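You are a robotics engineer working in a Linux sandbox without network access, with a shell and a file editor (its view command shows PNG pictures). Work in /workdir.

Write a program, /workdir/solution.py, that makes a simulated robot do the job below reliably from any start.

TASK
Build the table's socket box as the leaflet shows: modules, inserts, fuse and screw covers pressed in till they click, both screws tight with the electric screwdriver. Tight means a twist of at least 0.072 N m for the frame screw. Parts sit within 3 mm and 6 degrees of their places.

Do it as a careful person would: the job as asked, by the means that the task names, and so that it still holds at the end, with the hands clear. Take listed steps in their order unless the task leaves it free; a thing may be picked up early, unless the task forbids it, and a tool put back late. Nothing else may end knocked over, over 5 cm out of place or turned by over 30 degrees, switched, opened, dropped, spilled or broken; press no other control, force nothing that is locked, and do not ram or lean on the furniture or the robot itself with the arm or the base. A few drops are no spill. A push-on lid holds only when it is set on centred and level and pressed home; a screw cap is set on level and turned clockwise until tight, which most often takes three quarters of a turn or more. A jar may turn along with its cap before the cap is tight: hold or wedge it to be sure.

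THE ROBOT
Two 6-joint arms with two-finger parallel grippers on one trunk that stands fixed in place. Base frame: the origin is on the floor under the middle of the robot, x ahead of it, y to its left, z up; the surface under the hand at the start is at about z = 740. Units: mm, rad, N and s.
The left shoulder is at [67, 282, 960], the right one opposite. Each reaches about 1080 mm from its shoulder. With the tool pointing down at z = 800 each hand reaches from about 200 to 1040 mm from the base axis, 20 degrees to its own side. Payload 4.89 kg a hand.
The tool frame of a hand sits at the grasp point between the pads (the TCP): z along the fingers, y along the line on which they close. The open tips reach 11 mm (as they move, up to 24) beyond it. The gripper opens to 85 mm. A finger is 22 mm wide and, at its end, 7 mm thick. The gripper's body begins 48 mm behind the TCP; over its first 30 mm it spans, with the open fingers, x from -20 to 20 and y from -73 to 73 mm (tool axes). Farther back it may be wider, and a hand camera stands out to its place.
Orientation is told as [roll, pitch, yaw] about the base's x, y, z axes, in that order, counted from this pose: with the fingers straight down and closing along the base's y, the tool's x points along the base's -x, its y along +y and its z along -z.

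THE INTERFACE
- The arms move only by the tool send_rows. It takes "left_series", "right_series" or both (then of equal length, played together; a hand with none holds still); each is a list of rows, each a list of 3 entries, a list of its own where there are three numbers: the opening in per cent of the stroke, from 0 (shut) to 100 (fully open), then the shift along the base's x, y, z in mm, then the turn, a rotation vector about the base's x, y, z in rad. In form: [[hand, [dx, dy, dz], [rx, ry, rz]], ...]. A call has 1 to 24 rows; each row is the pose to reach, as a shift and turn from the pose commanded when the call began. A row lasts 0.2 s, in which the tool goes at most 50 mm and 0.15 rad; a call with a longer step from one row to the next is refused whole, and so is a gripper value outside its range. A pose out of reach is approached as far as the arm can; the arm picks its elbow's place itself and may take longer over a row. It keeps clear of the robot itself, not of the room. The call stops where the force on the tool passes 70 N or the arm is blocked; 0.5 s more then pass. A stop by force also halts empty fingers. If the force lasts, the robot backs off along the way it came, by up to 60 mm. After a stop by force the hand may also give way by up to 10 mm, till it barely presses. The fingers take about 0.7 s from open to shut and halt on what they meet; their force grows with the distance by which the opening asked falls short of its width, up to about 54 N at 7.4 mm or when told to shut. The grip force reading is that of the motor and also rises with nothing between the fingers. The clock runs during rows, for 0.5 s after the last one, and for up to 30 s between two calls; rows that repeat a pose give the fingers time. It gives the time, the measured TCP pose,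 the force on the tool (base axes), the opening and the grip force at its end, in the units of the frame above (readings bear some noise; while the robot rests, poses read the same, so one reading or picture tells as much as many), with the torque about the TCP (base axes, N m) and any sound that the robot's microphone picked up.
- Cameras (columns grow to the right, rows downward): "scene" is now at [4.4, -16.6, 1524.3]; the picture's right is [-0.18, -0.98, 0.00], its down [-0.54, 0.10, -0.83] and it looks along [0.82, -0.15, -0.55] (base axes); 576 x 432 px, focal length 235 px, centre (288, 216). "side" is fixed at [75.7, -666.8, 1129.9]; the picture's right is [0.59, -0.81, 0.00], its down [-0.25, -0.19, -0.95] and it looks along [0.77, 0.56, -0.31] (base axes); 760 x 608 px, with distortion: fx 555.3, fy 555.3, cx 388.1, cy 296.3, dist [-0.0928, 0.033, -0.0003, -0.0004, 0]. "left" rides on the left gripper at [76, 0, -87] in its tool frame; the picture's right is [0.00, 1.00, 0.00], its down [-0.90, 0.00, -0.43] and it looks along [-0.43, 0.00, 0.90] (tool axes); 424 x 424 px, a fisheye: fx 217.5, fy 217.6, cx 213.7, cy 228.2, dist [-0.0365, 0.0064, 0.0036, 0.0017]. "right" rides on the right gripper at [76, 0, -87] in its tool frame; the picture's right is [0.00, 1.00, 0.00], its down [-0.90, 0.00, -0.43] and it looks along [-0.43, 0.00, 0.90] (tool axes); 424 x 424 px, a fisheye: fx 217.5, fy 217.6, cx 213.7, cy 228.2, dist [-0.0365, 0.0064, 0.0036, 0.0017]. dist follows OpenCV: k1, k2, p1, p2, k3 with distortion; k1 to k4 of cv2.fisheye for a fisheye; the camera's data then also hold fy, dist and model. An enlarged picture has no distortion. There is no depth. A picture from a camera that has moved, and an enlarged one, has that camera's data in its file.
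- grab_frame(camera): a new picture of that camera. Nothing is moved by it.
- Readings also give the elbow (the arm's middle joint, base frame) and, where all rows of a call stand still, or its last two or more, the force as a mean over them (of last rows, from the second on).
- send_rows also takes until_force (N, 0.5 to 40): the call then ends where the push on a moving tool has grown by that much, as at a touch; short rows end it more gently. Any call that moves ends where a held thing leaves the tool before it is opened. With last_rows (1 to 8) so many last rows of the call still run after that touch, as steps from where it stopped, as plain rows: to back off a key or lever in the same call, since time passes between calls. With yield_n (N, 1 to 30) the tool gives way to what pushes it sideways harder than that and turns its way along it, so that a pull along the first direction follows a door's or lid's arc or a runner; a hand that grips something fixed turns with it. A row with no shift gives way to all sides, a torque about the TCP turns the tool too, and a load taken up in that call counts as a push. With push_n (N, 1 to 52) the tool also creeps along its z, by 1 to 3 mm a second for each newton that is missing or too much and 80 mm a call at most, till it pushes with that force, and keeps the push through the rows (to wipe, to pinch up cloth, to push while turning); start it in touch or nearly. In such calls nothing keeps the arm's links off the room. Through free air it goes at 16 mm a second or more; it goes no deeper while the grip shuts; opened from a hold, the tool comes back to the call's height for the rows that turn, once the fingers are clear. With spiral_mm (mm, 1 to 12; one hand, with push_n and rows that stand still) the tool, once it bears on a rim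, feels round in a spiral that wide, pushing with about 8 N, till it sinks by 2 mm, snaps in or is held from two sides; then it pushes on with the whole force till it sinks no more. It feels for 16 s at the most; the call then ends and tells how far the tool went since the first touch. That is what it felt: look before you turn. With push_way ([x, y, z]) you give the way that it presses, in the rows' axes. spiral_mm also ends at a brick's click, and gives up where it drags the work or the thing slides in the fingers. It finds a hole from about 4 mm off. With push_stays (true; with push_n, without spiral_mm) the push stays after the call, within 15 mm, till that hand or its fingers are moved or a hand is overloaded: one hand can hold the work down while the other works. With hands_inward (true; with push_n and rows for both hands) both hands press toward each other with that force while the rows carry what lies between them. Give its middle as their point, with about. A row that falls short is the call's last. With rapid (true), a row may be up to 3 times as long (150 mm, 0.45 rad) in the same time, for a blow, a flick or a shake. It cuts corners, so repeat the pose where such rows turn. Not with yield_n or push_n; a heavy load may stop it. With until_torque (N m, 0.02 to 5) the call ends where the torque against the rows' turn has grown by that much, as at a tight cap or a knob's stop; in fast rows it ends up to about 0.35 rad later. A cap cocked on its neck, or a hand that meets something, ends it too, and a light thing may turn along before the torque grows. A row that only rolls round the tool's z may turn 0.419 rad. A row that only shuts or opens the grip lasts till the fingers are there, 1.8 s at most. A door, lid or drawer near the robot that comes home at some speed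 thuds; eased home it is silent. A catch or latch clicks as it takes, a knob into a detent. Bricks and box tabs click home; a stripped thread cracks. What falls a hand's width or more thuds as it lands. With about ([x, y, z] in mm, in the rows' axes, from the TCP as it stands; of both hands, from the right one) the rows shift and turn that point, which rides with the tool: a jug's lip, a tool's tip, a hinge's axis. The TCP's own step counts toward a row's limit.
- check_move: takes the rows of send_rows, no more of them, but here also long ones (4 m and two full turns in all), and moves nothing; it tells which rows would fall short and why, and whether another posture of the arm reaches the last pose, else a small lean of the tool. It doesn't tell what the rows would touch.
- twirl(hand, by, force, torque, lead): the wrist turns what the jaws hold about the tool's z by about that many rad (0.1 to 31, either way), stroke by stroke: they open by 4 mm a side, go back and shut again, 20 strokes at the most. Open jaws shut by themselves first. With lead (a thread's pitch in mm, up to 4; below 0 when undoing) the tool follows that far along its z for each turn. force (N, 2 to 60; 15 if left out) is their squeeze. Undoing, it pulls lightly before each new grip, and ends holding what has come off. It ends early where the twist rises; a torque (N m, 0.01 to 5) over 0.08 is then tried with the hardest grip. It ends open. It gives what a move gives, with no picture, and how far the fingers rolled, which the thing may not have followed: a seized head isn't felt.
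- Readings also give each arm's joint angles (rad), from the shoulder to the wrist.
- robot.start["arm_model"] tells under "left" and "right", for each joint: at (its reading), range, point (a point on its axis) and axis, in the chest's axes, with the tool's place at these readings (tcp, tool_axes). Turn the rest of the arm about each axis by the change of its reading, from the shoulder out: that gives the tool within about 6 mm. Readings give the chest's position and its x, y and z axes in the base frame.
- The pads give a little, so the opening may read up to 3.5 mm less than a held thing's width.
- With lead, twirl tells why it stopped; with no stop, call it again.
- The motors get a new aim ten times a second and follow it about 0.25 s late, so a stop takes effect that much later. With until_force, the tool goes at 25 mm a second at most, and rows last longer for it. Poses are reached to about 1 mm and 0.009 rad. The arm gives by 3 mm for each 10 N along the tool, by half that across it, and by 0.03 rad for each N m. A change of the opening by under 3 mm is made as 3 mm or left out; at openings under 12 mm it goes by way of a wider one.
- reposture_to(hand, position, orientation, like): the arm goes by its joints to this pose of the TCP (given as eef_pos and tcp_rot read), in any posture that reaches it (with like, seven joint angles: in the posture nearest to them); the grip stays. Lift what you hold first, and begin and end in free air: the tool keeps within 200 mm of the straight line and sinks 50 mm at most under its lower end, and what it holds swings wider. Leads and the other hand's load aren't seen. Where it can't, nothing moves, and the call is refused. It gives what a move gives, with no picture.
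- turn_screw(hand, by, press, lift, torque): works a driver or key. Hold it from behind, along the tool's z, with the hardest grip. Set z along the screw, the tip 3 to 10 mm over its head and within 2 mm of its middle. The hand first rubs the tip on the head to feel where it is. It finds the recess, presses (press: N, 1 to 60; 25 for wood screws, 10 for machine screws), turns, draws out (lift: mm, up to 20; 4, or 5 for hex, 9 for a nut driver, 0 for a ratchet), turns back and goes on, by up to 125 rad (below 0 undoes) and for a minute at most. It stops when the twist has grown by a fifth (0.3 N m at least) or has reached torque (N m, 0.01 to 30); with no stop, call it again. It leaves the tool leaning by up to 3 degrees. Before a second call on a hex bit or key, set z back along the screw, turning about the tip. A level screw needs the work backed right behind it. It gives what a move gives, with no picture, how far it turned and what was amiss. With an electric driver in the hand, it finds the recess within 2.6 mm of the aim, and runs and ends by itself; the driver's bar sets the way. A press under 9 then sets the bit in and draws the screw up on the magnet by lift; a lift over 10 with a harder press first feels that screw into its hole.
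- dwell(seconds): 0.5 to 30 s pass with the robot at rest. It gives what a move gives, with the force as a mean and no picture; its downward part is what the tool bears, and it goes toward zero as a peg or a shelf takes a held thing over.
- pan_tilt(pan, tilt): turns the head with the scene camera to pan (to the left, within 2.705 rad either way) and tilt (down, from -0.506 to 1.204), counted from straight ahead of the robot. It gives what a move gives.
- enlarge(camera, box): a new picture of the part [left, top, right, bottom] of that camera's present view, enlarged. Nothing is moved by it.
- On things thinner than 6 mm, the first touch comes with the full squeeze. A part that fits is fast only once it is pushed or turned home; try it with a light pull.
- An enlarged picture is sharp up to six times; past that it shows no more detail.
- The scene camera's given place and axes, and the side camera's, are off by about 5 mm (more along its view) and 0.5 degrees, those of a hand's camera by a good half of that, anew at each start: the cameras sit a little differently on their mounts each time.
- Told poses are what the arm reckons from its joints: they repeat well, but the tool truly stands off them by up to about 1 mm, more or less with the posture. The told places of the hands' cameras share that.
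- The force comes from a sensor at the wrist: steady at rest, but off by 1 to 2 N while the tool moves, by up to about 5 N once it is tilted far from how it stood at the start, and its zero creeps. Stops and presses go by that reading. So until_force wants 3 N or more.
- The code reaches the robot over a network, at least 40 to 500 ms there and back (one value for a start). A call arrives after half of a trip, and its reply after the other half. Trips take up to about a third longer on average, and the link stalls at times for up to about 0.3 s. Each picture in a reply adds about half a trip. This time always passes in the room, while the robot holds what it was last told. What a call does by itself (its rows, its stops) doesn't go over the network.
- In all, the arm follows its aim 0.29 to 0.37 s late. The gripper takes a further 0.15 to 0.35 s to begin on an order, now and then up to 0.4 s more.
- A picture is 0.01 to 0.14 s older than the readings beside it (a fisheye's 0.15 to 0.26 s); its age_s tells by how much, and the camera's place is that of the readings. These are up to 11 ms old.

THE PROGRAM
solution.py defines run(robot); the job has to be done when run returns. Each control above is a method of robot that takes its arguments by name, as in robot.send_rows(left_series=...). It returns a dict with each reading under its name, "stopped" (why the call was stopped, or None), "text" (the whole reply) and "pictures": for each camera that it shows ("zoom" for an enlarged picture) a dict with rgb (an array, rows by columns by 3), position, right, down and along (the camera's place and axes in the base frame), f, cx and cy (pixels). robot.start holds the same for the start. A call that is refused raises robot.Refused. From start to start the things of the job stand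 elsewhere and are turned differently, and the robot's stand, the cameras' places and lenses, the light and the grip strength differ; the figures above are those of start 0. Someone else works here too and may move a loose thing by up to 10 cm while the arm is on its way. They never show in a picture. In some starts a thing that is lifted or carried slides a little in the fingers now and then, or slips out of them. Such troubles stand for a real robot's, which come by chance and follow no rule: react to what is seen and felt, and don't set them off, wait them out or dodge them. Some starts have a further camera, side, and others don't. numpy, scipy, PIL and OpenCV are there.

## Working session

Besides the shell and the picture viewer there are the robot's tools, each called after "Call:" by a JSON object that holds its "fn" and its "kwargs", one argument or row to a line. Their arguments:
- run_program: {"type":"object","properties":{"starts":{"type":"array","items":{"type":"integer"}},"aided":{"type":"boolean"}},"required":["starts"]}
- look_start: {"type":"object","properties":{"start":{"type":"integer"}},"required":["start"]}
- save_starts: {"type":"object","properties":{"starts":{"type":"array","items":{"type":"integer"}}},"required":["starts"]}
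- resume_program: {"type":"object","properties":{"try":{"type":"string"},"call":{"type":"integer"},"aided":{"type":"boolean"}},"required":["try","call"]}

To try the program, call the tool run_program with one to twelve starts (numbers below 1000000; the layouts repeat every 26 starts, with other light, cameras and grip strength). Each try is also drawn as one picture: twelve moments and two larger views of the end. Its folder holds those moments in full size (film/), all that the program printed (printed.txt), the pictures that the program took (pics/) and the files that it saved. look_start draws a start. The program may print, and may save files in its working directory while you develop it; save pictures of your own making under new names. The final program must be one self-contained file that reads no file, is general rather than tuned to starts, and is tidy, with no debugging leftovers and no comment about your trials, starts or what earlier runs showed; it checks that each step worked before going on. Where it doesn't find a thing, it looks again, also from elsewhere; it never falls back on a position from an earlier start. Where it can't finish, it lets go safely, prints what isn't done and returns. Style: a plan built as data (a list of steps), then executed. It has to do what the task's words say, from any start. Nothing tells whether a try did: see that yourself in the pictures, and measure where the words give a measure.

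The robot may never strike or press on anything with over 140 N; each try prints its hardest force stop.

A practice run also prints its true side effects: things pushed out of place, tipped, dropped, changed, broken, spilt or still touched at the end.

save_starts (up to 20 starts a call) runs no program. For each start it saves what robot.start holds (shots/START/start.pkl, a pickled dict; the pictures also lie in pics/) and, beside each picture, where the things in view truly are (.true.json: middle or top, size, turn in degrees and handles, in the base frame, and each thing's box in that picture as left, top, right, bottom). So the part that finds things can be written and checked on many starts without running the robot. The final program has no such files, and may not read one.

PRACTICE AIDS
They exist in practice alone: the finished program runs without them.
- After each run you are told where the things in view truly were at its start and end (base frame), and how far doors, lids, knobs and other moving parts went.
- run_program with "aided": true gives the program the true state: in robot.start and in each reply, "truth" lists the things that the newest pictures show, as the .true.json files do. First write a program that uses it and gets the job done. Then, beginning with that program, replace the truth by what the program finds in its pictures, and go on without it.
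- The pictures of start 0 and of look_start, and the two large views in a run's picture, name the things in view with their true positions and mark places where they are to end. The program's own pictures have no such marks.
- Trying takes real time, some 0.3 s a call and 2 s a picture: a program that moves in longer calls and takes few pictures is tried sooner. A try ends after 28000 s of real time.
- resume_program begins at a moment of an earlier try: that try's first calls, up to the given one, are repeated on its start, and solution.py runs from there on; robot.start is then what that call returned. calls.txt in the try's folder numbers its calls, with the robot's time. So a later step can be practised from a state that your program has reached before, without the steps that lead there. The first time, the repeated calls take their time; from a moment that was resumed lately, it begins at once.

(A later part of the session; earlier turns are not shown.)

```bash
cd /workdir; cat src/55_bench.py src/80_plan.py
```

```text
# ----------------------------------------------------------------------------
# The bench: what is known about the things, and how to go and look at them
# ----------------------------------------------------------------------------

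THINGS = ["leaflet", "stand", "driver", "housing", "frame", "block", "switch", "mains 1", "mains 2",
          "charger", "grey carrier", "beige carrier", "inlet", "grommet", "fuse", "blue insert",
          "yellow insert", "purple insert", "green insert", "cover 1", "cover 2", "screw 1", "screw 2"]
DRIVER_SEAT = pose([0, 0, 82.5 - BIT])
LOOKING_DISTANCE = 165.0


class Thing:
    """One thing on the table. Once it sits in another, or in a hand, it goes where that one goes."""

    def __init__(self, name):
        self.name, self.kind = name, KINDS[name.rstrip(" 12")]
        self.base, self.seat = None, None
        self.keyed = False      # whether it must keep its heading, although it looks the same either way
        self.clicked = False
        self.upset = False      # whether it is in doubt which way up it lies
        self.last = None        # its pose when it got lost

    @property
    def place(self):
        return self.seat if self.base is None else self.base.place @ self.seat

    @property
    def root(self):
        return self if self.base is None else self.base.root

    def alike(self):
        return self.kind.alike()[:1 if self.keyed else None]

    def put(self, place, base=None):
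        self.base, self.seat = base, place if base is None else inverse(base.place) @ place

    def lose(self):
        self.last, self.upset, self.keyed = self.place, True, False
        self.put(None)

    def is_on(self, other):
        return self is other or isinstance(self.base, Thing) and self.base.is_on(other)


class Bench:
    def __init__(self, robot):
        self.arms = {side: Arm(robot, side) for side in SIDES}
        self.head = Head(robot)
        self.things = {name: Thing(name) for name in THINGS}
        self.top = None

    def __getitem__(self, name):
        return self.things[name]

    def boxes(self, *without):
        """The bulk of all known things but these, and what sits on them."""
        known = [thing for thing in self.things.values()
                 if thing.seat is not None and not any(map(thing.is_on, without))]
        return sum((thing.kind.shape.boxes.moved(thing.place) for thing in known), Boxes())

    def whole(self, thing):
        """The thing's shape together with all that sits on it."""
        shape = Shape(thing.kind.shape.spacing).add(thing.kind.shape, pose())
        for other in self.things.values():
            if other.base is thing:
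                shape.add(self.whole(other), other.seat)
        return shape

    def travel(self, arm, goal):
        """Takes the hand to the goal through free air; the other arm keeps out of the way."""
        for other in self.arms.values():
            if other is not arm:
                self.park(other)
        self._go(arm, goal)

    def spread(self, arm, opening):
        """Opens or shuts the empty hand, where there is room for that."""
        balls = np.vstack([hand_balls(round(arm.opening)), hand_balls(opening)])
        if abs(arm.opening - opening) > 1:
            if clearance(arm.side, arm.aim[None], balls, self.boxes())[0] < 3:
                self.park(arm)
            arm.grip(opening)

    def park(self, arm):
        self._go(arm, pose([460, -450 * SIDES[arm.side], 1050], DOWN))

    def bare_way(self, thing, goal):
        """Two points by which a small thing is carried to the goal over bare table, so that a slip does least harm."""
        if thing.kind.shape.size > 100:
            return ()
        ground = np.dstack([*np.meshgrid(np.arange(480, 1240, 8), np.arange(-760, 760, 8), indexing="ij"), np.full((95, 190), TABLE + 5)])
        reach = thing.kind.shape.size / 3 + 25
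        housing = self["housing"].kind.shape.boxes.moved(self["housing"].place)
        risk = 1 + sum(weight * (1 - room / reach).clip(0, 1) for weight, room in (
            (6, self.boxes(thing).distance(ground)), (12, housing.distance(ground)), (12, self.top.inland(ground))))
        points = np.vstack([thing.place[:2, 3], goal[:2], ground[18:58:4, 20:172:4, :2].reshape(-1, 2)])
        legs = points[:, None] + np.linspace(0.02, 0.98, 25)[:, None, None, None] * (points - points[:, None])
        costs = (look_up(risk[None], 0, (legs - ground[0, 0, :2])[..., ::-1] / 8).mean(0)
                 * np.linalg.norm(points - points[:, None], axis=-1))
        total = costs[0, :, None] + costs + costs[:, 1]
        return points[[k for k in np.unravel_index(total.argmin(), total.shape) if k > 1]]

    def _go(self, arm, goal):
        distance, angle = gap(goal, arm.aim)
        if distance < 1 and angle < 0.01:
            return
        balls, boxes = hand_balls(round(arm.opening)), self.boxes(arm.held)
        if arm.held:
            load = apply(arm.held.seat, self.whole(arm.held).boxes.points())
            balls = np.vstack([balls, np.pad(load, ((0, 0), (0, 1)))])
        vias = self.bare_way(arm.held, point_of(goal, arm.held.seat[:3, 3])) if arm.held and distance > 60 else ()
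        rows = route(arm.side, arm.aim, goal, balls, boxes, 0 if arm.held else 90, vias)
        if rows is None:
            raise Trouble(f"the {arm.side} arm finds no free way")
        near = sum(distance < 45 and angle < 0.01 for distance, angle in (gap(row, goal) for row in rows[1:]))
        near *= balls_floor(goal, balls) < TABLE + 70       # low down, it may meet a thing that has been moved
        if not (arm.send(rows[:len(rows) - near]) and arm.send(rows[len(rows) - near:], until_force=9)):
            raise Trouble(f"the {arm.side} arm did not get through ({arm.stopped})")
        if gap(arm.tool, goal)[0] > 2.5:
            arm.reach(goal)

    def _overview(self, offset):
        """Pictures of the whole table from above; the cameras are set up on the way."""
        pictures = []
        for side, arm in self.arms.items():
            stations = [(770, 0.0, 715, y) for y in (520, 312, 104)] + [(900, 0.25, 955, y) for y in (104, 312, 520)]
            taken, ready = [], arm.table is not None
            self.spread(arm, STROKE)
            for x, lean, target, y in stations:
                y = offset - y * SIDES[side]
                self.travel(arm, pose([x - abs(offset) / 2, y, 1035], turn(-lean * Y) @ DOWN))
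                ready = ready or calibrate(arm)
                taken.append(arm.photo(np.array([target, y, TABLE + 10]), 165))
            arm.table = np.median([picture.rgb[120:300:4, 120:300:4] for picture in taken], (0, 1, 2)) + 3
            for picture in taken:
                picture.table, picture.place = arm.table, arm.camera(picture.tool)
            pictures += taken
        return pictures

    def survey(self, offset=0.0):
        """Finds every loose thing: first where it was, else anywhere on the table."""
        pictures = self._overview(offset)
        self.top = TopView(pictures, Boxes())
        loose = [thing for thing in self.things.values() if thing.base is None]
        for thing in loose:
            if thing.seat is not None:
                place, score = locate_in(pictures, self.boxes(thing), self.whole(thing), thing.place,
                                         min(thing.kind.swing(thing.place), 0.1))
                thing.put(place)
                if score < thing.kind.seen:
                    thing.lose()
        for thing in loose:
            if thing.name == "driver" and thing.seat is None:
                stand = self["stand"]
                stand.put(stand.place @ stand.kind.alike()[int(stand.place[1, 0] > 0)])
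                thing.put(stand.place @ DRIVER_SEAT, stand)
            elif thing.seat is None:
                place, score = TopView(pictures, self.boxes()).find(thing.kind, self.whole(thing), thing.kind.rests * thing.upset)
                note(f"found {thing.name} {score:.2f} {place is not None and place[:3, 3].round()}") if score < 0.6 or thing.upset else None
                thing.put(place)
        for picture in pictures:
            picture.cache.clear()

    def viewpoint(self, thing, points, directions):
        """An arm, its pose and one of the points to see the thing at, as nearly as can be from its direction."""
        boxes, others, best = self.boxes(), self.boxes(thing), (np.inf, None)
        for (side, arm), angle in itertools.product(self.arms.items(), (0.4, 0.15)):
            sight = np.array([-math.sin(angle), 0, math.cos(angle)])
            for point, direction in zip(points, directions):
                eyes = point - LOOKING_DISTANCE * leanings() @ sight
                tools = pose(eyes - leanings() @ arm.mount[:3, 3], leanings())
                costs = (np.arccos((unit(eyes - point) @ direction).clip(-1, 1)) + 0.1 * (arm.aim[0, 3] < 500)
                         + 0.03 * np.abs(Posture(side, tools).roll - Posture(side, arm.aim).roll)
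                         + 0.1 * np.arccos(-tools[:, 2, 2].clip(-1, 1)))
                order = [k for k in np.argsort(costs) if costs[k] < best[0]]
                free = clearance(side, tools[order], hand_balls(STROKE), boxes) > 12
                corners, close = point + 5 * np.array([X, -X, Y, -Y]) + 2 * Z, others.near(point, LOOKING_DISTANCE)
                for k in itertools.compress(order, free):
                    cost = costs[k] + close.hide(corners, eyes[k]).mean()
                    best = min(best, (cost, (arm, tools[k], point)), key=lambda pair: pair[0])
        if best[1] is None:
            raise Trouble(f"there is no place to see the {thing.name} from")
        return best[1]

    def look_at(self, thing, points, directions, margin):
        """Views of the thing from close by, from the handiest of these directions."""
        arm, tool, point = self.viewpoint(thing, points, directions)
        self.travel(arm, tool)
        shape = thing.kind.shape
        points = [point_of(thing.place, shape.middle)] if shape.size < 100 else [point, *apply(thing.place, [-150 * X, 150 * X])]
        self.looking = arm
        return [View(arm.photo(point, min(shape.size / 2 + margin, 90)), self.boxes(thing)) for point in points]

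    def inspect(self, thing):
        """Takes a close look at a loose thing: just where it lies, and which way round. In doubt, it looks from all sides."""
        if thing.seat is None:
            raise Trouble(f"the {thing.name} is not in sight")
        kind, shape = thing.kind, self.whole(thing)
        thing.put(kind.rested(thing.place))
        middle, before = point_of(thing.place, shape.middle), thing.place if thing.last is None else thing.last
        tells = [(point_of(thing.place, point), unit(thing.place[:3, :3] @ normal + Z))
                 for point, normal, _ in kind.shape.tells[:2] if thing.place[2, :3] @ normal > -0.5]
        views = self.look_at(thing, *zip(*(tells or [(middle, Z)])), 10)
        place, score, lead = recognise(kind, shape, [thing.place], views, 6, before)
        note(f"  #{shot(f'inspect {thing.name} {score:.2f}', views[0], shape, thing.place, place)} inspect {thing.name} {score:.2f} lead {lead:.1f} {(place - thing.place)[:3, 3].round(1)} {true_of(self.looking, thing, place)}", 2)
        if thing.upset or lead < 1.2 or score < kind.seen + 0.2 * (len(kind.rests) > 1):
            way = thing.place[:3, np.abs(thing.place[2, :3]).argmin()]
            for side in (way, np.cross(way, Z), -way, np.cross(Z, way)):
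                views += self.look_at(thing, [middle], [unit(side + Z)], 24)
            guesses = kind.laid(thing.place, kind.rests)
            place, score, lead = recognise(kind, shape, guesses, views, 24, before, 1.5 * (not thing.upset))
            note(f"  #{[shot(f'round {thing.name} {score:.2f}', view, shape, thing.place, place) for view in views[1:]][0]} round {thing.name} {score:.2f} lead {lead:.1f} {(place - thing.place)[:3, 3].round(1)} {true_of(self.looking, thing, place)}")
            if score < kind.seen + 0.05:
                thing.lose()
                raise Trouble(f"the {thing.name} is not where it was")
        thing.put(kind.rested(place))
        thing.upset, thing.last = lead < 1.2, None

    def confirm(self, thing, pictures, reach=5.0):
        """Corrects the place of a thing that isn't held by these pictures, if it shows in them."""
        if thing.base is None:
            thing.put(thing.kind.rested(thing.place))
        shape, views = self.whole(thing), [View(picture, self.boxes(thing)) for picture in pictures]
        if sum(len(view.outline(shape, thing.place)[0]) for view in views) < 25:
            return
        place, score = locate(shape, thing.place, views, reach, min(thing.kind.swing(thing.place), 0.1))
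        if score < thing.kind.seen + 0.2:
            wider = locate(shape, thing.place, views, 20, min(thing.kind.swing(thing.place), 0.3))
            place, score = wider if wider[1] > score + 0.1 else (place, score)
        note(f"  #{shot(f'confirm {thing.name} {score:.2f}', views[0], shape, thing.place, place)} confirm {thing.name} {score:.2f} {(place - thing.place)[:3, 3].round(1)}", 1 + (score > thing.kind.seen + 0.1))
        if score < thing.kind.seen:
            raise Trouble(f"the {thing.name} is not where it was")
        thing.put(place, thing.base)


# ----------------------------------------------------------------------------
# The plan
# ----------------------------------------------------------------------------

@dataclass
class Step:
    """One step of the job: a skill, the thing that it works on, and where on which other thing that belongs."""
    skill: callable
    thing: str
    base: str = None
    seat: np.ndarray = None

    def __str__(self):
        return f"{self.skill.__name__.replace('_', ' ')} the {self.thing}"

    def perform(self, bench):
        self.skill(bench, bench[self.thing], *([bench[self.base], self.seat] if self.base else []))


PLAN = [
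    Step(choose_place, "housing"),
    Step(fit_in, "inlet", "housing", pose((-SLOT_X, 0, 7), turn(math.pi * Z))),
    Step(fit_in, "grommet", "housing", pose((SLOT_X, 0, 7))),
    Step(fit_in, "switch", "housing", pose((BAYS[0], 0, 10))),
    Step(fit_in, "mains 1", "housing", pose((BAYS[1], 0, 10))),
    Step(fit_in, "mains 2", "housing", pose((BAYS[2], 0, 10))),
    Step(fit_in, "charger", "housing", pose((BAYS[3], 0, 10))),
    Step(fit_carrier, "grey carrier", "housing", pose((BAYS[4], 0, 10))),
    Step(fit_carrier, "beige carrier", "housing", pose((BAYS[5], 0, 10))),
    Step(fit_in, "fuse", "switch", pose((FUSE_X, 0, 14))),
    Step(fit_in, "blue insert", "grey carrier", pose((-POCKET_X, 0, 12))),
    Step(fit_in, "yellow insert", "grey carrier", pose((POCKET_X, 0, 12))),
    Step(fit_in, "purple insert", "beige carrier", pose((-POCKET_X, 0, 12))),
    Step(fit_in, "green insert", "beige carrier", pose((POCKET_X, 0, 12))),
    Step(fit_in, "frame", "housing", pose((0, 0, 25.5))),
    Step(put_in, "screw 1", "frame", pose((-SCREW_X, 0, 3.9))),
    Step(put_in, "screw 2", "frame", pose((SCREW_X, 0, 3.9))),
    Step(tighten, "screw 1", "frame", pose((-SCREW_X, 0, -0.3))),
    Step(tighten, "screw 2", "frame", pose((SCREW_X, 0, -0.3))),
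    Step(put_in, "driver", "stand", DRIVER_SEAT),
    Step(fit_in, "cover 1", "frame", pose((-SCREW_X, 0, 10.5))),
    Step(fit_in, "cover 2", "frame", pose((SCREW_X, 0, 10.5))),
]
OFFSETS = (0, 0, 60, -60, 30, -30)     # from how far aside the table is looked over, at each attempt


def carry_out(bench, step):
    """Does the step; after a trouble, with emptied hands and a new look at the table, it tries again."""
    for attempt, offset in enumerate(OFFSETS):
        try:
            if attempt or bench.top is None:
                for arm in bench.arms.values():
                    empty_hand(bench, arm)
                bench.survey(offset)
            step.perform(bench)
            return True
        except Trouble as trouble:
            print(f"{step}: {trouble}")
    return False


def run(robot):
    bench, steps = Bench(robot), list(PLAN)
    while steps and carry_out(bench, steps[0]):
        steps.pop(0)
    for arm in bench.arms.values():
        with suppress(Trouble):
            empty_hand(bench, arm)
        with suppress(Trouble):
            bench.park(arm)
    print("Not done: " + "; ".join(map(str, steps)) if steps else "The socket box is built.")
```

```bash
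cd /workdir; cat src/60_grasp.py src/20_robot.py src/05_dev.py dev/r2.py dev/res.sh
```

```text
# ----------------------------------------------------------------------------
# Choosing grasps. A part that can't be taken straight to its place is set down
# on the way, turned over or within the other arm's reach, and is taken anew
# ----------------------------------------------------------------------------

SPARE = 8.0         # how much wider than a part the fingers open to take it or to let it go
REGRASP_COST, FITTING_CARE = 1.2, 2.0


@dataclass
class Grasps:
    """Many grasps of one part: the tool's poses in the part's frame, the widths, and how poor each is."""
    tools: np.ndarray
    widths: np.ndarray
    costs: np.ndarray

    def __getitem__(self, which):
        return Grasps(self.tools[which], self.widths[which], self.costs[which])


@lru_cache(None)
def grasp_balls(width):
    return np.vstack([hand_balls(width + SPARE), hand_balls(width)[:28]])


@lru_cache(None)
def grasps_of(kind):
    """All grasps of a part. A long one that is held near an end is best held with the camera over that end."""
    rows = []
    for hold in kind.holds:
        face = np.array(list(itertools.product(*(np.arange(a, b + 0.5) for a, b in zip(hold.low, hold.high)))))
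        middle, square = face.mean(0), np.cross(hold.closing, X if hold.closing[1] else Y)
        for sign, angle in itertools.product((1, -1), np.radians(np.arange(0, 360, 15))):
            axes = tool_axes(sign * hold.closing, turn(angle * hold.closing) @ square)
            across, _, along = ((face - middle) @ axes).T
            tips = along.min() + np.arange(1, 36, 0.5)
            for aside in (0, -3.5, 3.5, -7, 7):
                beyond = np.hypot(np.maximum(np.abs(across - aside) - 7, 0), np.maximum(along - tips[:, None] + 4, 0))
                shares = (beyond < 3.6).sum(1) / hold.area
                for share in (share for share in (0.65, 0.82, 1.0) if share <= shares.max()):
                    reach = tips[np.argmax(shares >= share)] - tip_length(hold.width)
                    rows.append((pose(middle + axes @ (aside, 0, reach), axes), hold.width,
                                 hold.cost + 2 * (1 - share) ** 2 + 0.01 * abs(aside) + (axes[0, 0] * middle[0] < -20)))
    grasps = Grasps(*map(np.array, zip(*rows)))
    room = [(kind.shape.boxes.distance(apply(tool, balls[:, :3])) - balls[:, 3]).min()
            for tool, balls in zip(grasps.tools, (hand_balls(width + SPARE) for width in grasps.widths))]
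    return grasps[np.array(room) > 1.5]


def pose_costs(side, tools, balls, boxes, care=1.0):
    """How awkward each tool pose is: leaning, far off, near other things; infinite if it won't do."""
    costs, lean = np.full(tools.shape[:-2], np.inf), np.arccos(-tools[..., 2, 2].clip(-1, 1))
    fair = (lean < 1.1) & (np.abs(tools[..., 2, 1]) < 0.2)
    fair[fair] = Posture(side, shifted(tools[fair], 35 * Z)).ok
    room = clearance(side, tools[fair], balls, boxes.grown(1.0))
    posture = Posture(side, shifted(tools[fair], 35 * Z))
    limits = np.maximum(posture.stretch - MAX_STRETCH + 10, 0) / 5 + np.maximum(np.abs(posture.roll) - MAX_ROLL + 0.15, 0) * 12
    glance = np.maximum(0.75 - tools[fair][:, 2, :3] @ (0.6, 0, -0.8), 0)
    costs[fair] = np.where(room > 0.4, care * (0.5 * lean[fair] ** 2 + 2 * glance ** 2) + 0.6 / (room.clip(0, 15) + 1)
                           + 0.3 * (np.maximum(posture.stretch - 770, 0) / 38) ** 2 + limits
                           + 0.02 * np.abs(posture.roll) + 2 * np.abs(tools[fair][:, 2, 1]), np.inf)
    return costs


def grasp_costs(side, places, grasps, boxes, care=1.0):
    """The cost of each grasp (last index) on a part at each of the places."""
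    costs = np.empty(places.shape[:-2] + grasps.widths.shape)
    for width in np.unique(grasps.widths):
        which = grasps.widths == width
        tools = places[..., None, :, :] @ grasps.tools[which]
        costs[..., which] = pose_costs(side, tools, grasp_balls(width), boxes, care)
    return costs


@dataclass
class Move:
    """One arm takes a part from the source to the target, which is its goal or a stop on the way."""
    side: str
    grasp: Grasps
    source: np.ndarray
    target: np.ndarray
    arrives: bool
    cost: float


def free_places(bench, thing, rests, yaws):
    """Where the thing can stand on the table, clear of all else; and how much room it has there."""
    top, kind = bench.top, thing.kind
    cells = np.stack(np.meshgrid(*map(np.arange, top.CELLS), indexing="ij"), -1)
    ground = np.dstack([top.ORIGIN + top.CELL * cells, np.full(top.CELLS, TABLE + 5)])
    room = np.minimum(bench.boxes(thing).distance(ground), top.inland(ground))
    spots = ground[55:240:8, 160:600:8].reshape(-1, 3)
    way = thing.place[:3, int(abs(thing.place[2, 0]) > 0.7)]
    places = np.array([pose(spots + (kind.height(rest) - 5) * Z, turn((math.atan2(way[1], way[0]) + yaw) * Z) @ rest)
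                       for rest in rests for yaw in yaws])
    under = (apply(places, kind.shape.boxes.corners().reshape(-1, 3) if kind.shape.size < 100
                   else kind.shape.boxes.points(40))[..., :2] - top.ORIGIN) / top.CELL
    return places, look_up(room[None], 0, under[..., ::-1]).min(-1)


def better_rests(thing):
    """The ways in which the thing may be set down, so that it is no farther from upright than now."""
    rests = thing.kind.rests[:3]
    return [rest for rest in rests if rest is rests[0] or rest[2, 2] > max(thing.place[2, 2] - 0.8, -0.5)]


def stops_on_the_way(bench, thing):
    """Poses in which the part may be set down: the roomiest in each square of the table."""
    places, room = free_places(bench, thing, better_rests(thing), np.arange(12) * math.tau / 12)
    squares = (places[0, :, :2, 3] // (90, 110)) @ (100, 1)
    stops = []
    for square, (turned, free) in itertools.product(set(squares), zip(places, room)):
        free = np.where(squares == square, free, 0)
        stops += [turned[free.argmax()]] if free.max() > 12 else []
    return np.reshape(stops, (-1, 4, 4))


def nearest_stop(bench, arm):
    """Where the arm can set down what it holds, with little effort."""
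    thing = arm.held
    stops = (stops_on_the_way(bench, thing)[:, None] @ thing.kind.alike()).reshape(-1, 4, 4)
    tools = stops @ inverse(thing.seat)
    costs = (pose_costs(arm.side, shifted(tools, 3 * Z), grasp_balls(round(arm.opening)), bench.boxes(thing))
             + np.linalg.norm(tools[:, :3, 3] - arm.tool[:3, 3], axis=1) / 1000)
    if not np.isfinite(costs.min(initial=np.inf)):
        raise Trouble(f"there is no place to set the {thing.name} down")
    return stops[costs.argmin()]


def best_of_each(costs, grasps):
    """The best grasp from each of the best directions."""
    order = [k for k in np.argsort(costs) if np.isfinite(costs[k])]
    _, first = np.unique(grasps.tools[order, :3, :3].round(2).reshape(-1, 9) + 0.0, axis=0, return_index=True)
    return np.array(order, int)[np.sort(first)[:14]]


def plan_move(bench, thing, goal, fall=0.0):
    """The first of the moves that bring the thing to its goal, or None.

    At a stop on the way, the thing may be let go `fall` mm over the table.
    """
    kind, boxes, grasps = thing.kind, bench.boxes(thing), grasps_of(thing.kind)
    sources, goals = thing.place @ thing.alike(), goal @ thing.alike()
    taking = np.array([grasp_costs(side, sources, grasps, boxes) + grasps.costs for side in SIDES])
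    giving = np.array([grasp_costs(side, goals, grasps, boxes, FITTING_CARE) + grasps.costs for side in SIDES])
    direct = giving.min(1)
    onward = direct.copy()      # for each arm and grasp, the cost from having the part in hand to the end
    if (taking.min(1) + direct).min() > REGRASP_COST + 0.5:
        stops, lifts = stops_on_the_way(bench, thing), sorted({0, fall})
        bare = np.array([[pose([700, -400, TABLE + kind.height(rest) + lift], turn(yaw * Z) @ rest) for yaw in (0, 1.6, 3.1, 4.7)]
                         for rest in better_rests(thing) for lift in lifts])
        stages = [taking.min((0, 1)), *(grasp_costs("right", bare, grasps, Boxes()).min(1) + grasps.costs), direct.min(0)]
        few = np.unique(np.concatenate([best_of_each(a + b, grasps) for a, b in itertools.combinations(stages, 2)]))
        costs = np.array([[grasp_costs(side, shifted(stops, lift * Z), grasps[few], boxes.grown(2)) + grasps.costs[few]
                           for side in SIDES] for lift in lifts])
        stops, resuming, halting = shifted(stops, fall * Z), costs[0], costs[-1]
        detour = sum(np.linalg.norm(stops[:, :3, 3] - end[:3, 3], axis=1) for end in (thing.place, goal)) / 3000
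        for _ in range(3 if halting.size else 0):
            from_stop = (resuming + onward[:, None, few]).min((0, 2)) + detour + REGRASP_COST
            by_stop = halting + from_stop[:, None]
            onward[:, few] = np.minimum(direct[:, few], by_stop.min(1))
    total = taking.min(1) + onward
    if not np.isfinite(total.min()):
        return None
    arm, k = np.unravel_index(total.argmin(), total.shape)
    arrives = onward[arm, k] == direct[arm, k]
    target = goals[giving[arm, :, k].argmin()] if arrives else stops[by_stop[arm, :, few.searchsorted(k)].argmin()]
    return Move(list(SIDES)[arm], grasps[k], sources[taking[arm, :, k].argmin()], target, arrives, total.min())


# ----------------------------------------------------------------------------
# The robot: kinematics, body, motion and cameras
# ----------------------------------------------------------------------------

SIDES = {"right": 1.0, "left": -1.0}
ARM_BASE = np.array([60.0, -420.0, 960.0])      # of the right arm; the left is its mirror image
UPPER_ARM, FOREARM, SIDE_STEP, WRIST_LINK, TOOL_LENGTH = 425.0, 392.0, 134.0, 100.0, 242.0
MAX_STRETCH, MAX_ROLL = 808.0, 2.95
STROKE, PAD_HALF = 85.0, 11.0


def tip_length(opening):
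    """How far the finger tips reach beyond the TCP at this opening."""
    return math.sqrt(57.15 ** 2 - (opening / 2 - 5.5) ** 2) - 32.3


class Posture:
    """The arm's posture for one or many tool poses, elbow up and wrist ahead."""

    def __init__(self, side, tools):
        flip = np.array([1, SIDES[side], 1])
        pointing, back = tools[..., :3, 2] * flip, tools[..., :3, 0] * flip
        wrist = tools[..., :3, 3] * flip - TOOL_LENGTH * pointing - ARM_BASE
        radius = np.maximum(np.hypot(wrist[..., 0], wrist[..., 1]), SIDE_STEP + 1)
        swing = np.arctan2(wrist[..., 1], wrist[..., 0]) - np.arcsin(SIDE_STEP / radius)
        ahead, inward = heading(swing), heading(swing + math.pi / 2)
        link = unit(np.cross(pointing, inward))
        knuckle = wrist - WRIST_LINK * link
        out, up = (knuckle * ahead).sum(-1), knuckle[..., 2]
        self.stretch = np.hypot(out, up)
        cosine = (UPPER_ARM ** 2 + self.stretch ** 2 - FOREARM ** 2) / (2 * UPPER_ARM * self.stretch)
        lift = np.arctan2(up, out) + np.arccos(np.clip(cosine, -1, 1))
        elbow = UPPER_ARM * (np.cos(lift)[..., None] * ahead + np.sin(lift)[..., None] * Z)
        self.roll = np.arctan2(-(back * np.cross(pointing, link)).sum(-1), -(back * link).sum(-1))
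        pitch = np.arctan2(link[..., 2], (link * ahead).sum(-1))
        self.ok = ((self.stretch < MAX_STRETCH) & (out > 180) & (np.abs(self.roll) < MAX_ROLL)
                   & (np.abs((pointing * inward).sum(-1)) < 0.9) & (pitch > -1.1) & (pitch < 1.5))
        forearm_end = knuckle - SIDE_STEP * inward
        joints = [wrist, wrist - 30 * pointing, wrist - 50 * link, knuckle + 25 * inward,
                  knuckle - 20 * inward, knuckle - 75 * inward]
        joints += [forearm_end + (elbow - forearm_end) * k for k in (0, 0.12, 0.24, 0.36, 0.5)]
        self.centres = (np.stack(joints, -2) + ARM_BASE) * flip
        self.radii = np.array([45, 45, 45, 50, 50, 50, 52, 50, 50, 50, 50.0])


def rolled_tools(side, positions, pointings, rolls):
    """Tool poses from their places, the way they point and the last joint's angle."""
    pointings = unit(pointings)
    tools = pose(positions, tool_axes(np.cross(pointings, X + 0.3 * Z), pointings))
    extra = (rolls - Posture(side, tools).roll) * SIDES[side]
    return tools @ pose(axes=turn(extra[..., None] * Z))


@lru_cache(None)
def hand_balls(opening):
    """The gripper as balls (x, y, z, radius) in the tool frame; the first 28 are the pads."""
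    half, tip, balls = opening / 2, tip_length(opening), []
    for sign in (-1, 1):
        for y in (half + 1.5, half + 5.5):
            balls += [(x, sign * y, tip - 1.5, 1.5) for x in (-9.9, 0, 9.9)]
            balls += [(x, sign * y, tip - z, 1.5) for x in (-9.9, 9.9) for z in (10, 20)]
    crank = 0.56 - math.asin((half - 5.5) / 57.15)
    coupler = np.linspace((half + 25.5, tip - 51), (30.6 + 31.8 * math.cos(crank), 31.8 * math.sin(crank) - 83.3), 5)
    for sign in (-1, 1):
        balls += [(x, sign * (half + 8), tip - z, 5) for x in (-5, 5) for z in (11, 21, 31)]
        balls += [(x, sign * (half + 7.5), tip - 44.5, 8) for x in (-13, 0, 13)]
        balls += [(x, sign * y, z, 10) for x in (-7, 7) for y, z in coupler]
    balls += [(0, 0, -72, 24), (0, -24, -80, 22), (0, 24, -80, 22), (-42, 0, -98, 21)]
    balls += [(0, 0, z, 42) for z in (-128, -160, -195)]
    balls += [(82, 0, -98, 23), (52, 0, -113, 12)]
    return np.array(balls, float)


@dataclass
class Picture:
    """An undistorted picture; `place` is the camera's pose (x right, y down, z along)."""
    rgb: np.ndarray
    place: np.ndarray
    f: float
    centre: np.ndarray
    tool: np.ndarray = None         # the pose and opening of the hand that took it
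    opening: float = STROKE
    table: np.ndarray = None        # the table's colour as this camera sees it
    cache: dict = field(default_factory=dict)

    @property
    def eye(self):
        return self.place[:3, 3]

    def project(self, points):
        local = (np.asarray(points, float) - self.eye) @ self.place[:3, :3]
        return self.f * local[..., :2] / np.maximum(local[..., 2:], 1.0) + self.centre

    def on_level(self, pixels, z):
        """Where the rays of these pixels meet the height z."""
        flat = (np.asarray(pixels, float) - self.centre) / self.f
        rays = np.concatenate([flat, np.ones(flat.shape[:-1] + (1,))], -1) @ self.place[:3, :3].T
        return self.eye + rays * (z - self.eye[2]) / np.minimum(rays[..., 2:], -1e-3)

    def inside(self, pixels, border=3):
        size = np.array(self.rgb.shape[1::-1])
        return ((pixels >= border) & (pixels < size - 1 - border)).all(-1)

    def scale(self, point):
        """Pixels to the millimetre at this point."""
        return self.f / max((point - self.eye) @ self.place[:3, 2], 1.0)


def ask(robot, control, **arguments):
    try:
        return getattr(robot, control)(**arguments)
    except robot.Refused as refusal:
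        raise Trouble(f"{control} was refused ({refusal})") from None


def camera_place(data):
    axes = np.stack([data["right"], data["down"], data["along"]], 1)
    return pose(data["position"], Rotation.from_matrix(axes).as_matrix())


class Arm:
    """One arm, with its gripper and its camera."""

    def __init__(self, robot, side):
        self.robot, self.side = robot, side
        self.lens = robot.start["pictures"][side]
        self.asked_opening = STROKE
        self.heard = ""
        self._read(robot.start)
        self.aim, self.readings = self.tool, 1
        self.mount = inverse(self.tool) @ camera_place(self.lens)
        self.camera_fix = np.eye(4)         # from the told to the true place of the camera
        self.table = None                   # the table's colour as this camera sees it
        self.held = None                    # the thing between the fingers

    @property
    def place(self):
        return self.tool

    def _read(self, reply):
        get = lambda name: reply[f"{self.side}_{name}"]
        self.tool = pose(get("eef_pos"), Rotation.from_euler("xyz", get("tcp_rot")).as_matrix() @ DOWN)
        self.force, self.torque = np.array(get("wrist_force")), np.array(get("wrist_torque"))
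        self.opening = get("grip_width")
        self.stopped, self.text = reply["stopped"], reply["text"]
        self.heard += "".join(line for line in reply["text"].split("\n") if line.startswith("heard"))

    def send(self, tools, **options):
        """Plays these tool poses as rows; False if the call was stopped."""
        while len(tools):
            part, tools = tools[:20], tools[20:]
            rows = [[round(100 * self.asked_opening / STROKE, 2),
                     (t[:3, 3] - self.aim[:3, 3]).round(3).tolist(),
                     turn_vector(t[:3, :3] @ self.aim[:3, :3].T).round(5).tolist()] for t in part]
            self._read(ask(self.robot, "send_rows", **{f"{self.side}_series": rows}, **options))
            trace(self, part[-1], rows, options)
            # The commanded pose isn't told: the readings since the last stop are averaged for it.
            distance, angle = gap(part[-1], self.tool)
            lost = self.stopped or "push_n" in options or distance > 2.5 or angle > 0.03
            self.readings = 1 if lost else min(self.readings + 1, 6)
            self.aim = between(part[-1], self.tool, 1 / self.readings)
            if self.stopped and (self.held or "left the tool" not in self.stopped):
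                return False
            if self.stopped:        # the hand has only come clear of a thing, and goes on
                tools = [*part[np.argmin([np.dot(gap(t, self.tool), (1, 300)) for t in part]):], *tools]
        return True

    def line(self, goal, step=30.0, **options):
        """Moves straight to the goal, by rows of at most `step` mm."""
        distance, angle = gap(goal, self.aim)
        count = max(1, math.ceil(distance / step), math.ceil(angle / 0.12))
        return self.send([between(self.aim, goal, (k + 1) / count) for k in range(count)] + [goal], **options)

    def reach(self, goal, step=10.0):
        """Moves straight to the goal, also out of a push, in which the arm has given way."""
        for _ in range(10):
            if not self.line(goal, step):
                break
            if gap(goal, self.tool)[0] < 2.5:
                return
        raise Trouble(f"the {self.side} arm did not get through ({self.stopped})")

    def rise(self, height, step=10.0):
        self.reach(shifted(self.aim, height * Z), step)

    def feel(self, depth, step=1.5, force=4.0):
        """Goes gently down by `depth` mm; True if it touched something on the way."""
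        return not self.line(shifted(self.aim, -depth * Z), step, until_force=force)

    def touch(self, depth, step=1.5, force=3.0):
        """The tool's height where it meets something within `depth` mm, felt till that repeats; else None."""
        goal, lowest = shifted(self.aim, -depth * Z), np.inf
        while not self.line(goal, step, until_force=force) or self.tool[2, 3] > goal[2, 3] + 2.5:
            if self.tool[2, 3] > lowest - 0.5:
                return min(lowest, self.tool[2, 3])
            lowest, step = self.tool[2, 3], 0.6
        return None

    def push(self, force, rows=5, **options):
        """Presses straight down with this force."""
        self.send([self.aim] * rows, push_n=force, push_way=[0, 0, -1], **options)

    def grip(self, opening):
        """Opens or shuts the fingers, and gives the width that they come to."""
        self.asked_opening = float(np.clip(opening, 0, STROKE))
        self.send([self.aim])
        return self.opening

    def camera(self, tool):
        return tool @ self.mount @ self.camera_fix

    def photo(self, point, radius):
        """An enlarged picture of the ball with this radius round the point."""
        local = point_of(inverse(self.camera(self.tool)), point)
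        angle = math.atan2(math.hypot(*local[:2]), local[2])
        half = np.clip(self.lens["f"] * math.atan(radius / np.linalg.norm(local)), 36, 110)
        away = min(self.lens["f"] * angle * (1 - 0.035 * angle ** 2), 215 - 1.3 * half)
        spot = away * unit(local[:2]) + [self.lens["cx"], self.lens["cy"]]
        spot = np.clip(spot, half, np.array(self.lens["rgb"].shape[1::-1]) - half)
        box = [int(v) for v in (*(spot - half), *(spot + half))]
        data = ask(self.robot, "enlarge", camera=self.side, box=box)["pictures"]["zoom"]
        return Picture(np.asarray(data["rgb"]), self.camera(self.tool), data["f"],
                       np.array([data["cx"], data["cy"]]) - 0.5, self.tool, self.opening, self.table)


class Head:
    """The head's camera, which is never turned."""

    def __init__(self, robot):
        self.robot, lens = robot, robot.start["pictures"]["scene"]
        self.whole = Picture(np.asarray(lens["rgb"]), camera_place(lens), lens["f"], np.array([lens["cx"], lens["cy"]]))

    def photo(self, point, arm):
        """An enlarged picture of what lies round the point, where this arm works."""
        half = np.array([44, 33])
        spot = np.clip(self.whole.project(point), half, self.whole.rgb.shape[1::-1] - half)
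        box = [int(v) for v in (*(spot - half), *(spot + half))]
        data = ask(self.robot, "enlarge", camera="scene", box=box)["pictures"]["zoom"]
        rgb = np.asarray(data["rgb"])
        return Picture(rgb, camera_place(data), data["f"], np.array([data["cx"], data["cy"]]) - 0.5,
                       arm.tool, arm.opening, np.median(rgb[::4, ::4], (0, 1)) + 3)
VERBOSE = 1
DEBUG = []
def note(text, level=1):
    if level <= VERBOSE: print(text)
def describe(m):
    def lean(t): return round(math.degrees(math.acos(min(1,-t[2,2])))*(1 if t[2,0]>=0 else -1))
    return f"{m.side[0]} w{m.grasp.widths:.0f} {lean(m.source@m.grasp.tools)}>{lean(m.target@m.grasp.tools)} c{m.cost:.1f}"+("" if m.arrives else f" via {m.target[:2,3].round(0)} z{m.target[2,2]:.0f}")
SHOTS = []
def shot(label, view, shape, guess, place):
    import pickle
    p = view.picture
    im = cv2.resize((255 * (p.rgb / 255.) ** 0.75).astype('u1'), None, fx=1.5, fy=1.5, interpolation=cv2.INTER_CUBIC)
    pts, ac, w = view.outline(shape, place)
    for q, ww in zip(p.project(pts), w):
        cv2.circle(im, tuple(np.round(((q + .5) * 1.5 - .5) * 8).astype(int)), 7, (255, 255, 0) if ww > 0.5 else (0, 255, 255), -1, cv2.LINE_AA, 3)
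    im = np.ascontiguousarray(im[::-1, ::-1]); n = len(SHOTS); SHOTS.append(label)
    cv2.putText(im, f'{n} {label}', (4, 22), 0, 0.75, (0, 255, 255), 2)
    cv2.imwrite(f'd{n:03d}.jpg', im[:, :, ::-1], [cv2.IMWRITE_JPEG_QUALITY, 85])
    pickle.dump(dict(label=label, picture=dict(rgb=p.rgb, place=p.place, f=p.f, centre=p.centre, tool=p.tool, opening=p.opening, table=p.table),
                     blockers=(view.blockers.poses, view.blockers.halves), edges=shape.edges.astype('f4'), spots=shape.spots.astype('f4'), colours=shape.colours,
                     boxes=(shape.boxes.poses, shape.boxes.halves), guess=guess, place=place), open(f'd{n:03d}.pkl', 'wb'))
    return n
def note(text, level=1):
    open('trace.txt', 'a').write(text + '\n')
    if level <= VERBOSE: print(text)
def trace(arm, goal, rows, options):
    note(f"      {arm.side[0]} n{len(rows)} d{np.round(rows[-1][1], 1)} at {arm.tool[:3, 3].round(1)} err {(arm.tool - goal)[:3, 3].round(2)} {(1000 * turn_vector(arm.tool[:3, :3] @ goal[:3, :3].T)).round(0)} F{arm.force.round(0)} w{arm.opening} {options or ''} {arm.stopped or ''} {[l for l in arm.text.splitlines() if l.startswith('heard')] or ''}", 9)
class Counting:
    def __init__(s, robot, n=0): s._r, s.n, s.start, s.Refused, s.last = robot, n, robot.start, robot.Refused, robot.start
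    def __getattr__(s, name):
        f = getattr(s._r, name)
        def g(**k):
            r = f(**k); s.n += 1; s.last = r
            for t in r.get('truth') or []: TRUTH[t['name'] + str(t.get('id', ''))] = t
            return r
        return g
TRUTH = {}
def checkpoint(b, label):
    import pickle
    n = b.arms['left'].robot.n
    st = dict(things={k: (None if t.base is None else getattr(t.base, 'name', None) or t.base.side, t.seat) for k, t in b.things.items()},
              arms={s: {k: (v.name if k == 'held' and v else v) for k, v in a.__dict__.items() if k != 'robot'} for s, a in b.arms.items()},
              on_table=b.top.on_table, n=n, head=dict(b.head.whole.__dict__), flags={k: {f: v for f, v in t.__dict__.items() if f not in ('kind', 'base', 'seat')} for k, t in b.things.items()})
    pickle.dump(st, open(f'ck{n}.pkl', 'wb')); note(f'ck {n} {label}', 2)
def restore(robot, run, n):
    import pickle, glob
    st = pickle.load(open(glob.glob(f"/workdir/runs/{run}/ck{n}.pkl")[-1], 'rb'))
    robot = Counting(robot, n)
    b = Bench.__new__(Bench); b.things = {k: Thing(k) for k in THINGS}; b.arms = {}
    for s, d in st['arms'].items():
        a = b.arms[s] = Arm.__new__(Arm); a.__dict__.update(d); a.robot = robot; a.heard = ''; a.torque = getattr(a, 'torque', np.zeros(3)); a.held = a.held and b.things[a.held]
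    for k, (base, seat) in st['things'].items():
        b[k].base, b[k].seat = base and (b.things.get(base) or b.arms[base]), seat
    for k, f in st.get('flags', {}).items(): b[k].__dict__.update(f)
    import re
    lay = int(re.search(r'start(\d+)', run).group(1))
    b.head = Head.__new__(Head); b.head.robot = robot
    if 'head' in st: b.head.whole = st['head']
    else:
        lens = pickle.load(open(f'/workdir/shots/{lay}/start.pkl', 'rb'))['pictures']['scene']
        b.head.whole = Picture(np.asarray(lens["rgb"]), camera_place(lens), lens["f"], np.array([lens["cx"], lens["cy"]]))
    if isinstance(b.head.whole, dict): b.head.whole = Picture(**b.head.whole)
    b.top = TopView.__new__(TopView); b.top.on_table = st['on_table']
    return b
def true_of(arm, thing, place):
    ts = arm.robot.last.get('truth') or []
    ts = [t for t in ts if 'centre' in t]
    if not ts: return ''
    t = min(ts, key=lambda t: np.linalg.norm(np.array(t['centre']) - place[:3, 3]))
    d = np.array(t['centre']) - place[:3, 3]
    return f"true-est {d.round(1)} tilt {t.get('tilt')}/{np.degrees(np.arccos(np.clip(place[2, 2], -1, 1))):.0f}" if np.linalg.norm(d) < 25 else ''
VERBOSE=1
def run(robot):
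    b=restore(robot,RUN,CK) if RUN else Bench(Counting(robot))
    if 'FIX' in globals(): exec(FIX)
    for k,st in list(enumerate(PLAN))[FROM:UPTO]:
        if b.top is not None: checkpoint(b,f'{k} {st}')
        if not carry_out(b,st): print('FAILED at',k,st); break
    else: print('ALL DONE')
    for arm in b.arms.values():
        with suppress(Trouble): empty_hand(b, arm)
        with suppress(Trouble): b.park(arm)
    checkpoint(b,'end')
# usage: res.sh file RUN CK [extra python]
cd /workdir; (echo; echo "RUN,CK='$2',$3"; echo "$4") > /tmp/res.py; sh dev/mk.sh $1 /tmp/res.py
```

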